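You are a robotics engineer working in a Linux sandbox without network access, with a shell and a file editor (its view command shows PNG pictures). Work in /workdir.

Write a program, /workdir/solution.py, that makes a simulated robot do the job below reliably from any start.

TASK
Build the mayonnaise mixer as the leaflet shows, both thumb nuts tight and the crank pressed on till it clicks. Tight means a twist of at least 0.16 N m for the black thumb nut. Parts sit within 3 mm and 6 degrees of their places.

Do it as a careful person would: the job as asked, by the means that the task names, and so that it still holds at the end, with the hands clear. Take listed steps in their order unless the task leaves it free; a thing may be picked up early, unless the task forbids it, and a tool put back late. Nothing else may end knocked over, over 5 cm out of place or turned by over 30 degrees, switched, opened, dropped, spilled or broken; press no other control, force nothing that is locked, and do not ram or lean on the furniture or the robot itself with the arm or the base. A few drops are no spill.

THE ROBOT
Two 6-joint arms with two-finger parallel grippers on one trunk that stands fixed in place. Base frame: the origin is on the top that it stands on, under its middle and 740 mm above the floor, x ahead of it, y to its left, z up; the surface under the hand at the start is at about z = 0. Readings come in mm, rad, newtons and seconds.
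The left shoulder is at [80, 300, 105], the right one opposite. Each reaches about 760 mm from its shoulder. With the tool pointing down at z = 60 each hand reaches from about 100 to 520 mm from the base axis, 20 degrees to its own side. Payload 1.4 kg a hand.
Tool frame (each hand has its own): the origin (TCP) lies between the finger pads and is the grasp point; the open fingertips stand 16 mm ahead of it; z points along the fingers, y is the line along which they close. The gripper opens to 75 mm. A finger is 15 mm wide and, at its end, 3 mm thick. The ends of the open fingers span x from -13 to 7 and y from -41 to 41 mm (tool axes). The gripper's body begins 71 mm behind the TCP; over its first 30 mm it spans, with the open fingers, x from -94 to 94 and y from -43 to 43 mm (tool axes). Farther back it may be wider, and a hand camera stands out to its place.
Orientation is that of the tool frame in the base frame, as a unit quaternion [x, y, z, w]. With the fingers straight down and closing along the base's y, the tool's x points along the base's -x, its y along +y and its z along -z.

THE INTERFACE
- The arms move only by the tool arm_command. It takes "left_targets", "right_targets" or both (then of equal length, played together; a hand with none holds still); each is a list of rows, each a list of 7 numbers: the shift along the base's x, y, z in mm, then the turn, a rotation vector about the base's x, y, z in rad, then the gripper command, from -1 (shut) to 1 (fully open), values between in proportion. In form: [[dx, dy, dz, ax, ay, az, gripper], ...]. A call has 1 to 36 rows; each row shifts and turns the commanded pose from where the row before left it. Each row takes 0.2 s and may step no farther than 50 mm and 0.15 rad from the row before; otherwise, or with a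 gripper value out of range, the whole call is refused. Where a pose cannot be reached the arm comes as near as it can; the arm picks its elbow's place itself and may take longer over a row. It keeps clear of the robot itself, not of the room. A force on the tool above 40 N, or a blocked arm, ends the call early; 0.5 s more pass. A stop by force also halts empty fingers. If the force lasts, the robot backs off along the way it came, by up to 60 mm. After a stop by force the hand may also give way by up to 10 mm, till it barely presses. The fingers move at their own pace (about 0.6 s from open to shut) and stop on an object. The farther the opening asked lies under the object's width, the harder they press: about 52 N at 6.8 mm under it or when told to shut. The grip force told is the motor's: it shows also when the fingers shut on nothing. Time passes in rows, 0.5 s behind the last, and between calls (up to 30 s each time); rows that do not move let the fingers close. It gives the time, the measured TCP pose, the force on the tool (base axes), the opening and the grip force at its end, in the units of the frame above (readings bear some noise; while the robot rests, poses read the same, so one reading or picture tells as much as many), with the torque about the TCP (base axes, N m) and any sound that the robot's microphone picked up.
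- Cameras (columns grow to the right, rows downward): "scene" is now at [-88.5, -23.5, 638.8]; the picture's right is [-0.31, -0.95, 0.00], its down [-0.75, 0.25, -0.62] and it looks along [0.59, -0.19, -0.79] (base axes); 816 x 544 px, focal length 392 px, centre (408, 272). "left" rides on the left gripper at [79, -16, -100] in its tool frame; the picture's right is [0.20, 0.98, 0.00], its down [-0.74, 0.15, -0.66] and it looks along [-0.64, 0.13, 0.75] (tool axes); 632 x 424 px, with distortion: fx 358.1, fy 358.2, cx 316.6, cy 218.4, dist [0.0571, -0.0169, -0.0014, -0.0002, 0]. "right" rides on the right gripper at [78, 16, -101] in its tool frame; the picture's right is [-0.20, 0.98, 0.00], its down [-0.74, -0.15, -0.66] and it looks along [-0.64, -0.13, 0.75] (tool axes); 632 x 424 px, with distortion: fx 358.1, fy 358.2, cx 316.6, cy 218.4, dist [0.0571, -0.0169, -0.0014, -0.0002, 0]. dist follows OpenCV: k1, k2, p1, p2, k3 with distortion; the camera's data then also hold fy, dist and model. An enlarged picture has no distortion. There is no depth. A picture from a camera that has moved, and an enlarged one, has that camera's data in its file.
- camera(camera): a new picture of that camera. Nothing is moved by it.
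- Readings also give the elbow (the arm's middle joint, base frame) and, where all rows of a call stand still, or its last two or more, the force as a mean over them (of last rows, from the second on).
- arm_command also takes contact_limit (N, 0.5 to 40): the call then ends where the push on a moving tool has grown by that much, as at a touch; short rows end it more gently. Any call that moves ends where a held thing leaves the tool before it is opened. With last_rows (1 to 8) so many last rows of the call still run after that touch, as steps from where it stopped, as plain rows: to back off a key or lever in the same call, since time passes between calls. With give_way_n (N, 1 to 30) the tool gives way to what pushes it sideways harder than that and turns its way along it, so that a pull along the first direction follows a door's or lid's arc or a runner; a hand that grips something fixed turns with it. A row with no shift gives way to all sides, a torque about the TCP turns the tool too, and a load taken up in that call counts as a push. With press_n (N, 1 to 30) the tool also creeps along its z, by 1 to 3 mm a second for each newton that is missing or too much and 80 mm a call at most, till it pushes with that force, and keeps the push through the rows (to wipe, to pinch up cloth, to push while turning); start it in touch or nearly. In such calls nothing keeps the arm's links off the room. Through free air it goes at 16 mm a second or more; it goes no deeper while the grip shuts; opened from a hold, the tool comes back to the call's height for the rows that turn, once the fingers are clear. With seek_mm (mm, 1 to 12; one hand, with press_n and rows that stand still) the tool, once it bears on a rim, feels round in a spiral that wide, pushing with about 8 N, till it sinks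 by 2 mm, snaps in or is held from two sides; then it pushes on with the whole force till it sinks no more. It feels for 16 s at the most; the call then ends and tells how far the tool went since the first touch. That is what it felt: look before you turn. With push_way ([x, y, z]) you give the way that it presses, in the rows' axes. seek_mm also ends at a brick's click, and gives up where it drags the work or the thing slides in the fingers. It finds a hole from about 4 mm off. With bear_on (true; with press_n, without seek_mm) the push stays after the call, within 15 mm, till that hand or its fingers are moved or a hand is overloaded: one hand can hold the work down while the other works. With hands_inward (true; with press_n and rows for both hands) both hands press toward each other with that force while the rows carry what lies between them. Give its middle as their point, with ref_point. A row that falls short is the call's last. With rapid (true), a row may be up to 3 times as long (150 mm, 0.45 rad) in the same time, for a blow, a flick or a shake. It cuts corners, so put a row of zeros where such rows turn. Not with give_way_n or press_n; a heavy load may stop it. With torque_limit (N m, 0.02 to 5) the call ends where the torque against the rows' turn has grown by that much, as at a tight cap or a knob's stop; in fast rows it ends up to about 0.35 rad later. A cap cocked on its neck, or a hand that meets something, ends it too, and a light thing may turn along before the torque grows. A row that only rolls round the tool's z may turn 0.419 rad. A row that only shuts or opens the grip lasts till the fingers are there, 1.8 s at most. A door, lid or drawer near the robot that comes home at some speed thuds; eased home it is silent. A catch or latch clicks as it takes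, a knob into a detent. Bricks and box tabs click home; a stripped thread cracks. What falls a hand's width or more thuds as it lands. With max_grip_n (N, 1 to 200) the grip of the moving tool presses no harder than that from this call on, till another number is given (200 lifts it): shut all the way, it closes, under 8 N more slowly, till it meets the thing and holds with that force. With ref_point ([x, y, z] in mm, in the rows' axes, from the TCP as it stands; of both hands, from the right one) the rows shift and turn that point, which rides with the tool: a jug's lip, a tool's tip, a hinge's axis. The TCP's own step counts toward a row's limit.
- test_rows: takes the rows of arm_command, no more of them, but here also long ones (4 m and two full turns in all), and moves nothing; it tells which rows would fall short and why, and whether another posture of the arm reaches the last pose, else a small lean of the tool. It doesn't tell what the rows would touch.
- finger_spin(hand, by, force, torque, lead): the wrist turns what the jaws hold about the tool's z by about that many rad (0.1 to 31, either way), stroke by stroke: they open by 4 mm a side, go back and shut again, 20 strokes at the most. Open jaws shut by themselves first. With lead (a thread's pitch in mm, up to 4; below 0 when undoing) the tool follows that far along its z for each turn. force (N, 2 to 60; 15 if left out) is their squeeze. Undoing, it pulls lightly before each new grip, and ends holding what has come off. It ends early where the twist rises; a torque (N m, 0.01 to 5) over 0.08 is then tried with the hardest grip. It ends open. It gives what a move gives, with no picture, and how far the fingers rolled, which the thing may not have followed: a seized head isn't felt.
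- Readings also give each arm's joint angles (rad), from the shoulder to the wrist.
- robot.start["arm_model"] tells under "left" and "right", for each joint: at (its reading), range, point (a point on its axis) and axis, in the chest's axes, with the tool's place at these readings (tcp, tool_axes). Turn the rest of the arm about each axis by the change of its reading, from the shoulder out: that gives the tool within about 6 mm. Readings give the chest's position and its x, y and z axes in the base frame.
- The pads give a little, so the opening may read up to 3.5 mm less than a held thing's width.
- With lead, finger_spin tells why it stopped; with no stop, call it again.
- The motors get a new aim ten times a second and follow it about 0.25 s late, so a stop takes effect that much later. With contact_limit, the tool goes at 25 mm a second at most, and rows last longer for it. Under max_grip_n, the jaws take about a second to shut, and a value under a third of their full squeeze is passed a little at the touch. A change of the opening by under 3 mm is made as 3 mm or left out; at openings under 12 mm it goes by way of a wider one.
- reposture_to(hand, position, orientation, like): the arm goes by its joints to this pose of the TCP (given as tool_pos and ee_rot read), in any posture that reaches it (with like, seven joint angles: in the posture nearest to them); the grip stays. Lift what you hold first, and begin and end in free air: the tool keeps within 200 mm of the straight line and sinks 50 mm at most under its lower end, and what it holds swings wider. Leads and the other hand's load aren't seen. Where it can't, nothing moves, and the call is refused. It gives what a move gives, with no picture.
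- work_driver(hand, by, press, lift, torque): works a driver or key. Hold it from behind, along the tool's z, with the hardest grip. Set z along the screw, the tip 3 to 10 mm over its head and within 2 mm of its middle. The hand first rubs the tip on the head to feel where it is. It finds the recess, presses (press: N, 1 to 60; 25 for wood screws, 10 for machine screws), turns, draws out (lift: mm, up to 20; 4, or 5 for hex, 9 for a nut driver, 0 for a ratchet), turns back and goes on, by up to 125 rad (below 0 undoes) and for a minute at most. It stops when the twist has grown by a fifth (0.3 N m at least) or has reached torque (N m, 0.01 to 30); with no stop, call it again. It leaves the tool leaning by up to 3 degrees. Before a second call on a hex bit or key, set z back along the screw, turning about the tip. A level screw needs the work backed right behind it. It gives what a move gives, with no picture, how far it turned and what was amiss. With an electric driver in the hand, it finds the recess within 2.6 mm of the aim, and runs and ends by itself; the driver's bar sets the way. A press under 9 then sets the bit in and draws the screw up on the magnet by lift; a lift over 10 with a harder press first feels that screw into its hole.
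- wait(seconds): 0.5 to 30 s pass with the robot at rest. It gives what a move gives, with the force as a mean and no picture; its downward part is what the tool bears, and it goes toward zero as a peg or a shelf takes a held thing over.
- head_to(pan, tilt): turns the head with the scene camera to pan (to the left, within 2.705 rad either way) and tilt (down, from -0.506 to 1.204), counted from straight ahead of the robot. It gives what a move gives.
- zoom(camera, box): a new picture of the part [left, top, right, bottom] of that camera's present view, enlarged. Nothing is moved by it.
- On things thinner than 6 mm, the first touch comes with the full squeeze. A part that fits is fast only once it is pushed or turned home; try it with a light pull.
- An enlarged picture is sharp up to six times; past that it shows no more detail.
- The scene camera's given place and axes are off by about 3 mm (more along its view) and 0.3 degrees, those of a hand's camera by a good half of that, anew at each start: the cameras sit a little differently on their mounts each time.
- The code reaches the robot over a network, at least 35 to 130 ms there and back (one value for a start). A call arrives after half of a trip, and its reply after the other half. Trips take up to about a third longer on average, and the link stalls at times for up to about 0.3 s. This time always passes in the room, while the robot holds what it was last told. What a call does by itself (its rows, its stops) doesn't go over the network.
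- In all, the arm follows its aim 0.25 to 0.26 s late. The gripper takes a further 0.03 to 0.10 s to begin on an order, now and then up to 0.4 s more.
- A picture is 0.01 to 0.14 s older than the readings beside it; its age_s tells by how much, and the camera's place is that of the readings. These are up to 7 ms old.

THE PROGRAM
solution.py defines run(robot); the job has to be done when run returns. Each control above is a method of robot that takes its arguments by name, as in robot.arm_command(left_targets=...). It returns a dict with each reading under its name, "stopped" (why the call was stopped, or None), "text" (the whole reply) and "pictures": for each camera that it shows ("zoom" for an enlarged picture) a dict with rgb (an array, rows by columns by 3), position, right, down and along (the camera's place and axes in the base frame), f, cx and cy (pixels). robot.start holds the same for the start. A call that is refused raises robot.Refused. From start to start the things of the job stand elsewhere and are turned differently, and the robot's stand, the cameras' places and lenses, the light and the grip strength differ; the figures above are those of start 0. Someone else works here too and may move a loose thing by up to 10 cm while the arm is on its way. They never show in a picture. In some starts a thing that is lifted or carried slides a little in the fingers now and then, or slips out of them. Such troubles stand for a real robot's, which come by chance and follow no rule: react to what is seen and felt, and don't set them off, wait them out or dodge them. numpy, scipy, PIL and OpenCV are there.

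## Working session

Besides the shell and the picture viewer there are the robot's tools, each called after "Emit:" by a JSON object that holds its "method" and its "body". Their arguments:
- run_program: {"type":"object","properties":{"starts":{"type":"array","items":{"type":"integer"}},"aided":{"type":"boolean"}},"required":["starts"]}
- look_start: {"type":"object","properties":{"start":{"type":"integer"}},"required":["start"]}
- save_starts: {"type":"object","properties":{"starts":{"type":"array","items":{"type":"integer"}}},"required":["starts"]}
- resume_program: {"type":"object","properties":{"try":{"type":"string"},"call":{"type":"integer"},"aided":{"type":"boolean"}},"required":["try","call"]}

Start 0 reads:
time_s: 0.0
left_tool_pos: [399.0, 293.0, 114.9]
left_ee_rot: [-0.005, 1.0, -0.009, 0.0]
left_ft_force: [-0.7, 0.2, -0.1]
left_torque: [0.03, -0.03, -0.01]
left_opening: 75.0
left_finger_force: 0.0
left_joint angles: [0.009, 0.433, 0.0, 1.337, 1.372, 1.553, 0.019]
left_elbow: [190.9, 299.1, 345.0]
right_tool_pos: [186.1, -628.3, 116.7]
right_ee_rot: [0.01, 1.0, 0.004, -0.006]
right_ft_force: [0.1, 0.1, -0.1]
right_torque: [-0.04, 0.02, 0.0]
right_opening: 75.0
right_finger_force: 0.0
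right_joint angles: [-1.091, 0.394, 0.0, 1.388, 1.374, 1.578, -1.072]
right_elbow: [116.1, -408.0, 349.0]
chest position: [-0.0, 0.2, 105.1]
chest axes: [[1.0, 0.0, 0.0], [0.0, 1.0, 0.0], [0.0, 0.0, 1.0]]
head pan, tilt: [-0.318, 0.904]
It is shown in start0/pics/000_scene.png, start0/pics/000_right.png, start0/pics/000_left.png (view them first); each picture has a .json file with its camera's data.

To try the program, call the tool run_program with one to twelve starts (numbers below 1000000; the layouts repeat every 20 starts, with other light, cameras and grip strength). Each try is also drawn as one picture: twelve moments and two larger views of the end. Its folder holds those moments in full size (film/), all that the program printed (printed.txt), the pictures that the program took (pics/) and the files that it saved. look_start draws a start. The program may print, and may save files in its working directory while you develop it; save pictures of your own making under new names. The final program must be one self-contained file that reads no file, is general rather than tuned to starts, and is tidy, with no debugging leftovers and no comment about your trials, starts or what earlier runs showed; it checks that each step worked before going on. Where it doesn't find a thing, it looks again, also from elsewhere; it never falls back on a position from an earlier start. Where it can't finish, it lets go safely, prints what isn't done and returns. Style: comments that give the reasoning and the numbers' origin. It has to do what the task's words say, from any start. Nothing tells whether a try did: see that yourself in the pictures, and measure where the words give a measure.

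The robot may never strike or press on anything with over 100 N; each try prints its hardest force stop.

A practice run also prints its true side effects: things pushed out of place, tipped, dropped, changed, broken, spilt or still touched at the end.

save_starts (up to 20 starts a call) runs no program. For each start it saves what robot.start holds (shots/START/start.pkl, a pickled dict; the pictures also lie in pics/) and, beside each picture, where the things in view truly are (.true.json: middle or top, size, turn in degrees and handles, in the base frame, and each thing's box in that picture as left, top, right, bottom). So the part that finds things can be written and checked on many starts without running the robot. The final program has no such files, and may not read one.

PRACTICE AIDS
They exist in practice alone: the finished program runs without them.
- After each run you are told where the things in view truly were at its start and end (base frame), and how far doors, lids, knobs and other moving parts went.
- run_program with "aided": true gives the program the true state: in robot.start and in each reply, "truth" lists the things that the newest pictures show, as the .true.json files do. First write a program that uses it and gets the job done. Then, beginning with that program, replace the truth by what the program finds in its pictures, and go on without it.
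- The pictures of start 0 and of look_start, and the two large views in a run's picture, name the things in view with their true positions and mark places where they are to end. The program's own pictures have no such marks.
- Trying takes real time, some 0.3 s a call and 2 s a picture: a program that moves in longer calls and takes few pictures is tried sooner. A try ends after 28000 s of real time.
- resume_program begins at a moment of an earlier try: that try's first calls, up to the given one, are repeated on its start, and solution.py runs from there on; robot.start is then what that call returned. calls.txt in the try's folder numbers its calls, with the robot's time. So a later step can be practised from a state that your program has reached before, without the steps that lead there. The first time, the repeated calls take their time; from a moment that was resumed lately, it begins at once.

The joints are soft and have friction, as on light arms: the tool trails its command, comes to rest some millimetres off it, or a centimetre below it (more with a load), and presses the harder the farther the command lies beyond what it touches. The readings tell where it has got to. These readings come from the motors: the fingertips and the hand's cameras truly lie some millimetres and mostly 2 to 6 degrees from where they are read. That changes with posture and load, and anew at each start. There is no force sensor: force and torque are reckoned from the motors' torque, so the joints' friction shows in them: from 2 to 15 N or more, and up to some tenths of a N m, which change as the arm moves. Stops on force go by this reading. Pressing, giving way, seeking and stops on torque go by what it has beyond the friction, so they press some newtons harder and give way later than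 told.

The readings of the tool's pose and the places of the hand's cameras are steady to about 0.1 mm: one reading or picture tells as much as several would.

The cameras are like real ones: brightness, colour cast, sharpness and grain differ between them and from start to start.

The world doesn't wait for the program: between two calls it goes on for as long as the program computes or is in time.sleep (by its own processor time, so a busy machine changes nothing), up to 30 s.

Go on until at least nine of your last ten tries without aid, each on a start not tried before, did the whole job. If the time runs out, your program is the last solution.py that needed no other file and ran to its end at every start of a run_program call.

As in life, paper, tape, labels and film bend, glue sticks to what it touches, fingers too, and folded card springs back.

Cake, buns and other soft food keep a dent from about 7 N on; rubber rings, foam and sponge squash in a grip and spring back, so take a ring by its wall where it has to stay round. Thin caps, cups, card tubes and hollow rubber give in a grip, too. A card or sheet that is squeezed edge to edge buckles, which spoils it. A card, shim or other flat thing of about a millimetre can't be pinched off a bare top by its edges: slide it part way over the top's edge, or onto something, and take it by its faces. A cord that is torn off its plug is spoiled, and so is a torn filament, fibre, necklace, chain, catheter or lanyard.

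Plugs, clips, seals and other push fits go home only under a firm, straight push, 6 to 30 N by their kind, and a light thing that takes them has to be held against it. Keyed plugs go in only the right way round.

```bash
cd /workdir; ls -laR . | head -50; cat start0/pics/*.json; nproc; free -g; python3 -c "import numpy, scipy, cv2, PIL, sys; print(sys.version, numpy.__version__, scipy.__version__, cv2.__version__, PIL.__version__)"; pip list 2>/dev/null
```

```text
.:
total 16
drwxr-xr-x  4 agent agent 4096 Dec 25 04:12 .
drwxr-xr-x 22 root  root  4096 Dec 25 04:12 ..
drwxr-xr-x  2 agent agent 4096 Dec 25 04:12 pics
drwxr-xr-x  3 agent agent 4096 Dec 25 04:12 start0

./pics:
total 8
drwxr-xr-x 2 agent agent 4096 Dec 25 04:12 .
drwxr-xr-x 4 agent agent 4096 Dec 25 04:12 ..

./start0:
total 12
drwxr-xr-x 3 agent agent 4096 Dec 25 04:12 .
drwxr-xr-x 4 agent agent 4096 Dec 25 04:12 ..
drwxr-xr-x 2 agent agent 4096 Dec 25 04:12 pics

./start0/pics:
total 1372
drwxr-xr-x 2 agent agent   4096 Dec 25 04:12 .
drwxr-xr-x 3 agent agent   4096 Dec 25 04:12 ..
-rw-r--r-- 1 agent agent    276 Jan  1  1970 000_left.json
-rw-r--r-- 1 agent agent 362819 Jan  1  1970 000_left.png
-rw-r--r-- 1 agent agent    276 Jan  1  1970 000_right.json
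-rw-r--r-- 1 agent agent 369832 Jan  1  1970 000_right.png
-rw-r--r-- 1 agent agent    196 Jan  1  1970 000_scene.json
-rw-r--r-- 1 agent agent 643976 Jan  1  1970 000_scene.png
{"position": [320.8, 277.9, 215.6], "right": [-0.2132, 0.9769, -0.0187], "down": [0.7368, 0.1734, 0.6534], "along": [0.6415, 0.1255, -0.7567], "f": 358.1, "cx": 316.6, "cy": 218.4, "fy": 358.2, "dist": [0.0571, -0.0169, -0.0014, -0.0002, 0], "model": "radial", "age_s": 0.048}{"position": [109.6, -610.8, 217.4], "right": [0.2213, 0.9752, 0.0038], "down": [0.7436, -0.1713, 0.6463], "along": [0.6309, -0.1402, -0.7631], "f": 358.1, "cx": 316.6, "cy": 218.4, "fy": 358.2, "dist": [0.0571, -0.0169, -0.0014, -0.0002, 0], "model": "radial", "age_s": 0.03}{"position": [-88.5, -23.5, 638.8], "right": [-0.3127, -0.9498, 0.0], "down": [-0.7467, 0.2458, -0.6181], "along": [0.5871, -0.1933, -0.7861], "f": 392.2, "cx": 408.0, "cy": 272.0, "age_s": 0.026}2
               total        used        free      shared  buff/cache   available
Mem:               3           0           3           0           0           3
Swap:              0           0           0
3.13.15 (main, Aug  5 2026, 12:25:43) [GCC 15.3.0] 2.3.5 1.16.1 4.12.0 12.3.0
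```

View /workdir/start0/pics/000_scene.png

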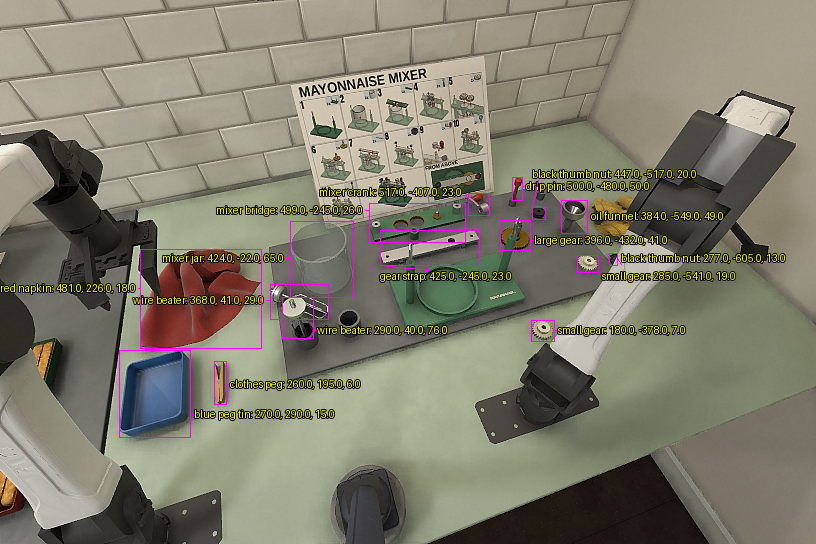

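View /workdir/start0/pics/000_right.png

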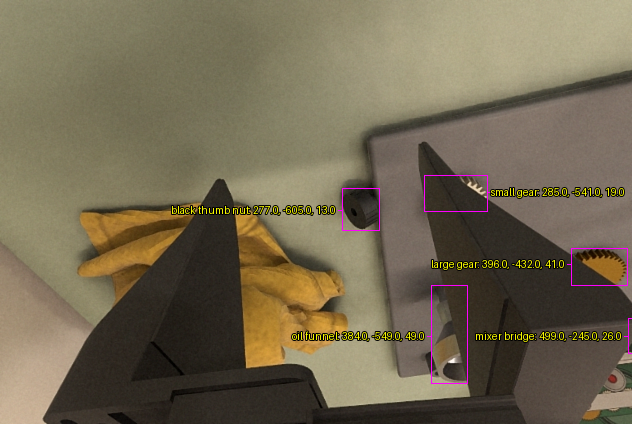

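View /workdir/start0/pics/000_left.png

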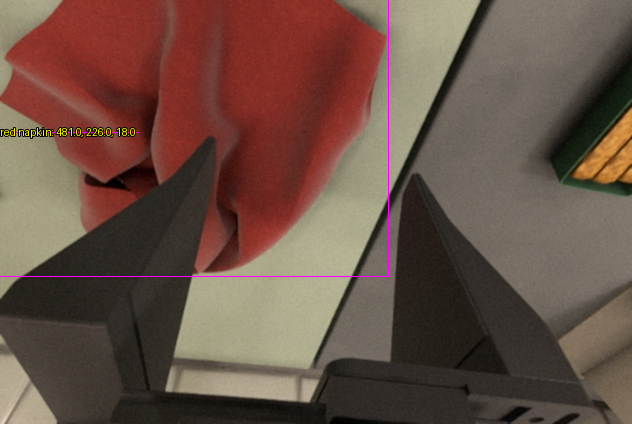

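Emit:
{"method": "save_starts", "body": {"starts": [0,1,2,3,4,5,6,7,8,9,10,11,12,13,14,15,16,17,18,19]}}

```text
shots/0: start.pkl, pics/000_scene.true.json, pics/000_right.true.json, pics/000_left.true.json
shots/1: start.pkl, pics/000_scene.true.json, pics/000_right.true.json, pics/000_left.true.json
shots/2: start.pkl, pics/000_scene.true.json, pics/000_right.true.json, pics/000_left.true.json
shots/3: start.pkl, pics/000_scene.true.json, pics/000_right.true.json, pics/000_left.true.json
shots/4: start.pkl, pics/000_scene.true.json, pics/000_right.true.json, pics/000_left.true.json
shots/5: start.pkl, pics/000_scene.true.json, pics/000_right.true.json, pics/000_left.true.json
shots/6: start.pkl, pics/000_scene.true.json, pics/000_right.true.json, pics/000_left.true.json
shots/7: start.pkl, pics/000_scene.true.json, pics/000_right.true.json, pics/000_left.true.json
shots/8: start.pkl, pics/000_scene.true.json, pics/000_right.true.json, pics/000_left.true.json
shots/9: start.pkl, pics/000_scene.true.json, pics/000_right.true.json, pics/000_left.true.json
shots/10: start.pkl, pics/000_scene.true.json, pics/000_right.true.json, pics/000_left.true.json
shots/11: start.pkl, pics/000_scene.true.json, pics/000_right.true.json, pics/000_left.true.json
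shots/12: start.pkl, pics/000_scene.true.json, pics/000_right.true.json, pics/000_left.true.json
shots/13: start.pkl, pics/000_scene.true.json, pics/000_right.true.json, pics/000_left.true.json
shots/14: start.pkl, pics/000_scene.true.json, pics/000_right.true.json, pics/000_left.true.json
shots/15: start.pkl, pics/000_scene.true.json, pics/000_right.true.json, pics/000_left.true.json
shots/16: start.pkl, pics/000_scene.true.json, pics/000_right.true.json, pics/000_left.true.json
shots/17: start.pkl, pics/000_scene.true.json, pics/000_right.true.json, pics/000_left.true.json
shots/18: start.pkl, pics/000_scene.true.json, pics/000_right.true.json, pics/000_left.true.json
shots/19: start.pkl, pics/000_scene.true.json, pics/000_right.true.json, pics/000_left.true.json
```

```bash
cd /workdir; cat > solution.py <<'EOF'
import numpy as np
from PIL import Image
def run(robot):
    print({k:(v if k not in('pictures',) else list(v)) for k,v in robot.start.items()})
    print([m for m in dir(robot)])
    boxes=[[285,50,505,230],[295,80,405,153],[370,70,490,150],[300,130,420,210],[380,115,500,195],[370,150,500,236],[330,160,450,240],
      [260,210,400,350],[360,190,500,283],[380,220,540,330],[460,170,600,263],[500,220,640,350]]
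    for b in boxes:
        r=robot.zoom(camera='scene',box=b)
        print(r['text'], r['pictures']['zoom']['rgb'].shape)
EOF
```

```text
(no output)
```

Emit:
{"method": "run_program", "body": {"starts": [0], "aided": true}}

```text
start 0: the program ran to its end; ended at 1 s after 12 calls; force stops 0; side effects: none; picture: runs/002_start0/film.png
truly, at the start (base frame, mm): mixer jar middle [424.0, -22.0, 65.0], turned 27.0 degrees; mixer bridge middle [499.0, -245.0, 26.0], turned -90.0 degrees; wire beater middle [290.0, 40.0, 76.0], turned -90.0 degrees; small gear middle [285.0, -541.0, 19.0], turned -51.0 degrees; wire beater middle [368.0, 41.0, 29.0], turned -43.0 degrees; small gear middle [180.0, -378.0, 7.0], turned -60.0 degrees; large gear middle [396.0, -432.0, 41.0], turned 38.0 degrees; gear strap middle [425.0, -245.0, 23.0], turned -90.0 degrees; oil funnel middle [384.0, -549.0, 49.0], turned 66.0 degrees; drip pin middle [500.0, -480.0, 50.0], turned -90.0 degrees; black thumb nut middle [277.0, -605.0, 13.0], turned 117.0 degrees; black thumb nut middle [447.0, -517.0, 20.0], turned -174.0 degrees; mixer crank middle [517.0, -407.0, 23.0], turned 12.0 degrees; red napkin middle [481.0, 226.0, 18.0], its own corners [[499.0, 219.0, 8.0], [533.0, 145.0, 10.0], [459.0, 111.0, 1.0], [379.0, 328.0, 1.0]], 33% lying open; blue peg tin middle [270.0, 290.0, 15.0], turned -90.0 degrees; clothes peg middle [260.0, 195.0, 6.0], turned -90.0 degrees
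truly, at the end (base frame, mm): mixer jar middle [424.0, -22.0, 65.0], turned 27.0 degrees; mixer bridge middle [499.0, -245.0, 26.0], turned -90.0 degrees; wire beater middle [290.0, 40.0, 76.0], turned -90.0 degrees; small gear middle [285.0, -541.0, 19.0], turned -51.0 degrees; wire beater middle [368.0, 41.0, 29.0], turned -43.0 degrees; small gear middle [180.0, -378.0, 7.0], turned -60.0 degrees; large gear middle [396.0, -432.0, 41.0], turned 38.0 degrees; gear strap middle [425.0, -245.0, 23.0], turned -90.0 degrees; oil funnel middle [384.0, -549.0, 49.0], turned 66.0 degrees; drip pin middle [500.0, -480.0, 50.0], turned -90.0 degrees; black thumb nut middle [277.0, -605.0, 13.0], turned 117.0 degrees; black thumb nut middle [447.0, -517.0, 20.0], turned -174.0 degrees; mixer crank middle [517.0, -407.0, 23.0], turned 12.0 degrees; red napkin middle [481.0, 226.0, 18.0], its own corners [[499.0, 219.0, 8.0], [533.0, 145.0, 10.0], [459.0, 111.0, 1.0], [379.0, 328.0, 1.0]], 33% lying open; blue peg tin middle [270.0, 290.0, 15.0], turned -90.0 degrees; clothes peg middle [260.0, 195.0, 6.0], turned -90.0 degrees
5433], [-1.53589, 1.53589], [0.03491, 3.10669], [-2.05949, 2.05949]], 'point': [[60.0, 300.0, -40.9], [80.0, 299.8, 0.0], [80.0, 299.8, 0.0], [190.6, 298.8, 239.7], [442.6, 296.5, 250.3], [482.2, 296.2, 176.3], [442.7, 295.9, 141.0]], 'axis': [[0.0, 0.0, -1.0], [0.009, 1.0, 0.0], [0.0, 0.0, 0.0], [0.009, 1.0, 0.0], [0.009, 1.0, 0.0], [1.0, -0.009, 0.001], [-0.0008, 0.0177, 0.9998]], 'slides': [False, False, False, False, False, False, False], 'tcp': [398.9, 293.2, 10.0], 'tool_axes': [[-1.0, -0.01, -0.0006], [-0.01, 0.9998, -0.0177], [0.0008, -0.0177, -0.9998]]}, 'right': {'at': [-1.09048, 0.39392, 0.0, 1.38719, 1.37305, 1.57725, -1.07146], 'range': [[-2.58309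, 3.01942], [-1.53589, 2.05949], [0.0, 0.0], [0.03491, 3.05433], [-1.53589, 1.53589], [0.03491, 3.10669], [-2.05949, 2.05949]], 'point': [[60.0, -300.0, -40.9], [69.3, -317.7, 0.0], [69.3, -317.7, 0.0], [116.1, -407.6, 243.8], [232.6, -631.2, 251.4], [250.4, -665.4, 176.9], [231.7, -630.1, 142.1]], 'axis': [[0.0, 0.0, 1.0], [0.8868, 0.4621, 0.0], [0.0, 0.0, 0.0], [0.8868, 0.4621, 0.0], [0.8868, 0.4621, 0.0], [-0.462, 0.8868, 0.0126], [-0.0116, 0.0081, -0.9999]], 'slides': [False, False, False, False, False, False, False], 'tcp': [186.2, -628.2, 11.6], 'tool_axes': [[-0.9998, 0.019, 0.0117], [0.0191, 0.9998, 0.0079], [-0.0116, 0.0081, -0.9999]]}}}
['Refused', '__class__', '__delattr__', '__dict__', '__dir__', '__doc__', '__eq__', '__firstlineno__', '__format__', '__ge__', '__getattr__', '__getattribute__', '__getstate__', '__gt__', '__hash__', '__init__', '__init_subclass__', '__le__', '__lt__', '__module__', '__ne__', '__new__', '__reduce__', '__reduce_ex__', '__repr__', '__setattr__', '__sizeof__', '__static_attributes__', '__str__', '__subclasshook__', '__weakref__', '_answer', '_n', 'start']
3.02 times; it has an f, cx and cy of its own (544, 816, 3)
7.42 times; it has an f, cx and cy of its own (544, 816, 3)
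6.80 times; it has an f, cx and cy of its own (544, 816, 3)
6.80 times; it has an f, cx and cy of its own (544, 816, 3)
6.80 times; it has an f, cx and cy of its own (544, 816, 3)
6.28 times; it has an f, cx and cy of its own (544, 816, 3)
6.80 times; it has an f, cx and cy of its own (544, 816, 3)
3.89 times; it has an f, cx and cy of its own (544, 816, 3)
5.83 times; it has an f, cx and cy of its own (544, 816, 3)
4.95 times; it has an f, cx and cy of its own (544, 816, 3)
5.83 times; it has an f, cx and cy of its own (544, 816, 3)
4.18 times; it has an f, cx and cy of its own (544, 816, 3)
```

```bash
cd /workdir; ls -R runs | head -80; head -c 5000 runs/002_start0/printed.txt; echo; cat shots/0/pics/000_scene.true.json
```

```text
runs:
002_start0

runs/002_start0:
calls.txt
film
film.png
pics
printed.txt
solution.py

runs/002_start0/film:
00_0s.png
01_0s.png
02_0s.png
03_0s.png
04_0s.png
05_0s.png
06_1s.png
07_1s.png
08_1s.png
09_1s.png
10_1s.png
11_1s.png

runs/002_start0/pics:
000_left.json
000_left.png
000_right.json
000_right.png
000_scene.json
000_scene.png
001_zoom.json
001_zoom.png
002_zoom.json
002_zoom.png
003_zoom.json
003_zoom.png
004_zoom.json
004_zoom.png
005_zoom.json
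005_zoom.png
006_zoom.json
006_zoom.png
007_zoom.json
007_zoom.png
008_zoom.json
008_zoom.png
009_zoom.json
009_zoom.png
010_zoom.json
010_zoom.png
011_zoom.json
011_zoom.png
012_zoom.json
012_zoom.png
{'stopped': None, 'text': 'time_s: 0.0\nleft_tool_pos: [399.0, 293.0, 114.9]\nleft_ee_rot: [-0.005, 1.0, -0.009, 0.0]\nleft_ft_force: [-0.7, 0.2, -0.1]\nleft_torque: [0.03, -0.03, -0.01]\nleft_opening: 75.0\nleft_finger_force: 0.0\nleft_joint angles: [0.009, 0.433, 0.0, 1.337, 1.372, 1.553, 0.019]\nleft_elbow: [190.9, 299.1, 345.0]\nright_tool_pos: [186.1, -628.3, 116.7]\nright_ee_rot: [0.01, 1.0, 0.004, -0.006]\nright_ft_force: [0.1, 0.1, -0.1]\nright_torque: [-0.04, 0.02, 0.0]\nright_opening: 75.0\nright_finger_force: 0.0\nright_joint angles: [-1.091, 0.394, 0.0, 1.388, 1.374, 1.578, -1.072]\nright_elbow: [116.1, -408.0, 349.0]\nchest position: [-0.0, 0.2, 105.1]\nchest axes: [[1.0, 0.0, 0.0], [0.0, 1.0, 0.0], [0.0, 0.0, 1.0]]\nhead pan, tilt: [-0.318, 0.904]', 'time_s': 0.0, 'left_tool_pos': [399.0, 293.0, 114.9], 'left_ee_rot': [-0.005, 1.0, -0.009, 0.0], 'left_ft_force': [-0.7, 0.2, -0.1], 'left_torque': [0.03, -0.03, -0.01], 'left_opening': 75.0, 'left_finger_force': 0.0, 'left_joint angles': [0.009, 0.433, 0.0, 1.337, 1.372, 1.553, 0.019], 'left_elbow': [190.9, 299.1, 345.0], 'right_tool_pos': [186.1, -628.3, 116.7], 'right_ee_rot': [0.01, 1.0, 0.004, -0.006], 'right_ft_force': [0.1, 0.1, -0.1], 'right_torque': [-0.04, 0.02, 0.0], 'right_opening': 75.0, 'right_finger_force': 0.0, 'right_joint angles': [-1.091, 0.394, 0.0, 1.388, 1.374, 1.578, -1.072], 'right_elbow': [116.1, -408.0, 349.0], 'chest position': [-0.0, 0.2, 105.1], 'chest axes': [[1.0, 0.0, 0.0], [0.0, 1.0, 0.0], [0.0, 0.0, 1.0]], 'head pan, tilt': [-0.318, 0.904], 'truth': [{'name': 'mixer jar', 'centre':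 [424.0, -22.0, 65.0], 'size': [104.0, 104.0, 105.0], 'yaw': 27.0, 'tilt': 0, 'foot_top_z': [12.0, 117.0]}, {'name': 'mixer bridge', 'centre': [499.0, -245.0, 26.0], 'size': [214.0, 74.0, 28.0], 'yaw': -90.0, 'tilt': 0, 'foot_top_z': [12.0, 40.0]}, {'name': 'wire beater', 'centre': [290.0, 40.0, 76.0], 'size': [37.0, 36.0, 127.0], 'yaw': -90.0, 'tilt': 0, 'foot_top_z': [12.0, 139.0]}, {'name': 'small gear', 'centre': [285.0, -541.0, 19.0], 'size': [34.0, 34.0, 15.0], 'yaw': -51.0, 'tilt': 0, 'foot_top_z': [12.0, 27.0]}, {'name': 'wire beater', 'centre': [368.0, 41.0, 29.0], 'size': [37.0, 36.0, 127.0], 'yaw': -43.0, 'tilt': 88, 'foot_top_z': [4.0, 54.0]}, {'name': 'small gear', 'centre': [180.0, -378.0, 7.0], 'size': [34.0, 34.0, 15.0], 'yaw': -60.0, 'tilt': 0, 'foot_top_z': [0.0, 15.0]}, {'name': 'large gear', 'centre': [396.0, -432.0, 41.0], 'size': [57.0, 57.0, 58.0], 'yaw': 38.0, 'tilt': 0, 'foot_top_z': [12.0, 70.0]}, {'name': 'gear strap', 'centre': [425.0, -245.0, 23.0], 'size': [214.0, 28.0, 6.0], 'yaw': -90.0, 'tilt': 0, 'foot_top_z': [20.0, 26.0]}, {'name': 'oil funnel', 'centre': [384.0, -549.0, 49.0], 'size': [48.0, 48.0, 73.0], 'yaw': 66.0, 'tilt': 0, 'foot_top_z': [12.0, 85.0]}, {'name': 'drip pin', 'centre': [500.0, -480.0, 50.0], 'size': [16.0, 16.0, 76.0], 'yaw': -90.0, 'tilt': 0, 'foot_top_z': [12.0, 88.0]}, {'name': 'black thumb nut', 'centre': [277.0, -605.0, 13.0], 'size': [27.0, 26.0, 16.0], 'yaw': 117.0, 'tilt': 59, 'foot_top_z': [-6.0, 31.0]}, {'name': 'black thumb nut', 'centre': [447.0, -517.0, 20.0], 'size': [27.0, 26.0, 16.0], 'yaw': -174.0, 'tilt': 0, 'foot_top_z': [12.0, 28.0]}, {'name': 'mixer crank', 'centre': [517.0, -407.0, 23.0], 'size': [61.0, 23.0, 37.0], 'yaw': 12.0, 'tilt': 89, 'foot_top_z': [8.0, 37.0]}, {'name': 'red napkin', 'centre':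 [481.0, 226.0, 18.0], 'corners': [[355.0, 229.0, 2.0], [459.0, 111.0, 1.0], [558.0, 227.0, 19.0], [422.0, 334.0, 2.0]], 'top_z': 52.0, 'own_corners': [[499.0, 219.0, 8.0], [533.0, 145.0, 10.0], [459.0, 111.0, 1.0], [379.0, 328.0, 1.0]], 'lies_open': 0.33}, {'name': 'blue peg tin', 'centre': [270.0, 290.0, 15.0], 'size': [90.0, 120.0, 30.0], 'yaw': -90.0, 'tilt': 0, 'foot_top_z': [0.0, 30.0]}, {'name': 'clothes peg', 'centre': [260.0, 195.0, 6.0], 'size': [16.0, 72.0, 11.0], 'yaw': -90.0, 'tilt': 0, 'foot_top_z': [0.0, 11.0]}], 'pictures': ['scene', 'right', 'left'], 'arm_model': {'left': {'at': [0.0089, 0.43249, 0.0, 1.33675, 1.37148, 1.55317, 0.01902], 'range': [[-2.58309, 3.01942], [-1.53589, 2.05949], [0.0, 0.0], [0.03491, 3.05433], [-1.53589, 1.53589], [0.03491, 3.10669], [-2.05949, 2.05949]], 'point': [[60.0, 300.0, -40.9], [80.0, 299.8, 0.0], [80.0, 299.8, 0.0], [190.6, 298.8, 239.7], [442.6, 296.5, 250.3], [482.2, 296.2, 176.3], [442.7, 295.9, 141.0]], 'axis': [[0.0, 0.0, -1.0], [0.009, 1.0, 0.0], [0.0, 0.0, 0.0], [0.009, 1.0, 0.0], [0.009, 1.0, 0.0], [1.0, -0.009, 0.001], [-0.0008, 0.0177, 0.9998]], 'slides': [False, False, False, False, False, False, False], 'tcp': [398.9, 293.2, 10.0], 'tool_axes': [[-1.0, -0.01, -0.0006], [-0.01, 0.9998, -0.0177], [0.0008, -0.0177, -0.9998]]}, 'right': {'at': [-1.09048, 0.39392, 0.0, 1.38719, 1.37305, 1.57725, -1.07146], 'range': [[-2.58309, 3.01942], [-1.53589, 2.05949], [0.0, 0.0], [0.03491, 3.05433], [-1.53589, 1.53589], [0.03491, 3.10669], [-2.05949, 2.05949]], 'point': [[60.0, -300.0, -40.9], [69.3, -317.7, 0.0], [69
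{"time_s": 0.0, "things": [{"name": "mixer jar", "centre": [424.0, -22.0, 65.0], "size": [104.0, 104.0, 105.0], "yaw": 27.0, "tilt": 0, "foot_top_z": [12.0, 117.0], "box": [290, 221, 353, 297]}, {"name": "mixer bridge", "centre": [499.0, -245.0, 26.0], "size": [214.0, 74.0, 28.0], "yaw": -90.0, "tilt": 0, "foot_top_z": [12.0, 40.0], "box": [369, 203, 465, 242]}, {"name": "wire beater", "centre": [290.0, 40.0, 76.0], "size": [37.0, 36.0, 127.0], "yaw": -90.0, "tilt": 0, "foot_top_z": [12.0, 139.0], "box": [282, 297, 313, 338]}, {"name": "small gear", "centre": [285.0, -541.0, 19.0], "size": [34.0, 34.0, 15.0], "yaw": -51.0, "tilt": 0, "foot_top_z": [12.0, 27.0], "box": [577, 255, 598, 272]}, {"name": "wire beater", "centre": [368.0, 41.0, 29.0], "size": [37.0, 36.0, 127.0], "yaw": -43.0, "tilt": 88, "foot_top_z": [4.0, 54.0], "box": [270, 284, 328, 319]}, {"name": "small gear", "centre": [180.0, -378.0, 7.0], "size": [34.0, 34.0, 15.0], "yaw": -60.0, "tilt": 0, "foot_top_z": [0.0, 15.0], "box": [531, 320, 554, 341]}, {"name": "large gear", "centre": [396.0, -432.0, 41.0], "size": [57.0, 57.0, 58.0], "yaw": 38.0, "tilt": 0, "foot_top_z": [12.0, 70.0], "box": [500, 220, 530, 250]}, {"name": "gear strap", "centre": [425.0, -245.0, 23.0], "size": [214.0, 28.0, 6.0], "yaw": -90.0, "tilt": 0, "foot_top_z": [20.0, 26.0], "box": [380, 230, 479, 265]}, {"name": "oil funnel", "centre": [384.0, -549.0, 49.0], "size": [48.0, 48.0, 73.0], "yaw": 66.0, "tilt": 0, "foot_top_z": [12.0, 85.0], "box": [561, 200, 587, 233]}, {"name": "drip pin", "centre": [500.0, -480.0, 50.0], "size": [16.0, 16.0, 76.0], "yaw": -90.0, "tilt": 0, "foot_top_z": [12.0, 88.0], "box": [512, 177, 522, 200]}, {"name": "black thumb nut", "centre": [277.0, -605.0, 13.0], "size": [27.0, 26.0, 16.0], "yaw": 117.0, "tilt":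 59, "foot_top_z": [-6.0, 31.0], "box": [609, 253, 617, 265]}, {"name": "black thumb nut", "centre": [447.0, -517.0, 20.0], "size": [27.0, 26.0, 16.0], "yaw": -174.0, "tilt": 0, "foot_top_z": [12.0, 28.0], "box": [532, 207, 545, 219]}, {"name": "mixer crank", "centre": [517.0, -407.0, 23.0], "size": [61.0, 23.0, 37.0], "yaw": 12.0, "tilt": 89, "foot_top_z": [8.0, 37.0], "box": [468, 193, 489, 215]}, {"name": "red napkin", "centre": [481.0, 226.0, 18.0], "corners": [[355.0, 229.0, 2.0], [459.0, 111.0, 1.0], [558.0, 227.0, 19.0], [422.0, 334.0, 2.0]], "top_z": 52.0, "own_corners": [[499.0, 219.0, 8.0], [533.0, 145.0, 10.0], [459.0, 111.0, 1.0], [379.0, 328.0, 1.0]], "lies_open": 0.33, "box": [140, 249, 261, 348]}, {"name": "blue peg tin", "centre": [270.0, 290.0, 15.0], "size": [90.0, 120.0, 30.0], "yaw": -90.0, "tilt": 0, "foot_top_z": [0.0, 30.0], "box": [119, 350, 190, 437]}, {"name": "clothes peg", "centre": [260.0, 195.0, 6.0], "size": [16.0, 72.0, 11.0], "yaw": -90.0, "tilt": 0, "foot_top_z": [0.0, 11.0], "box": [214, 361, 226, 404]}]}
```

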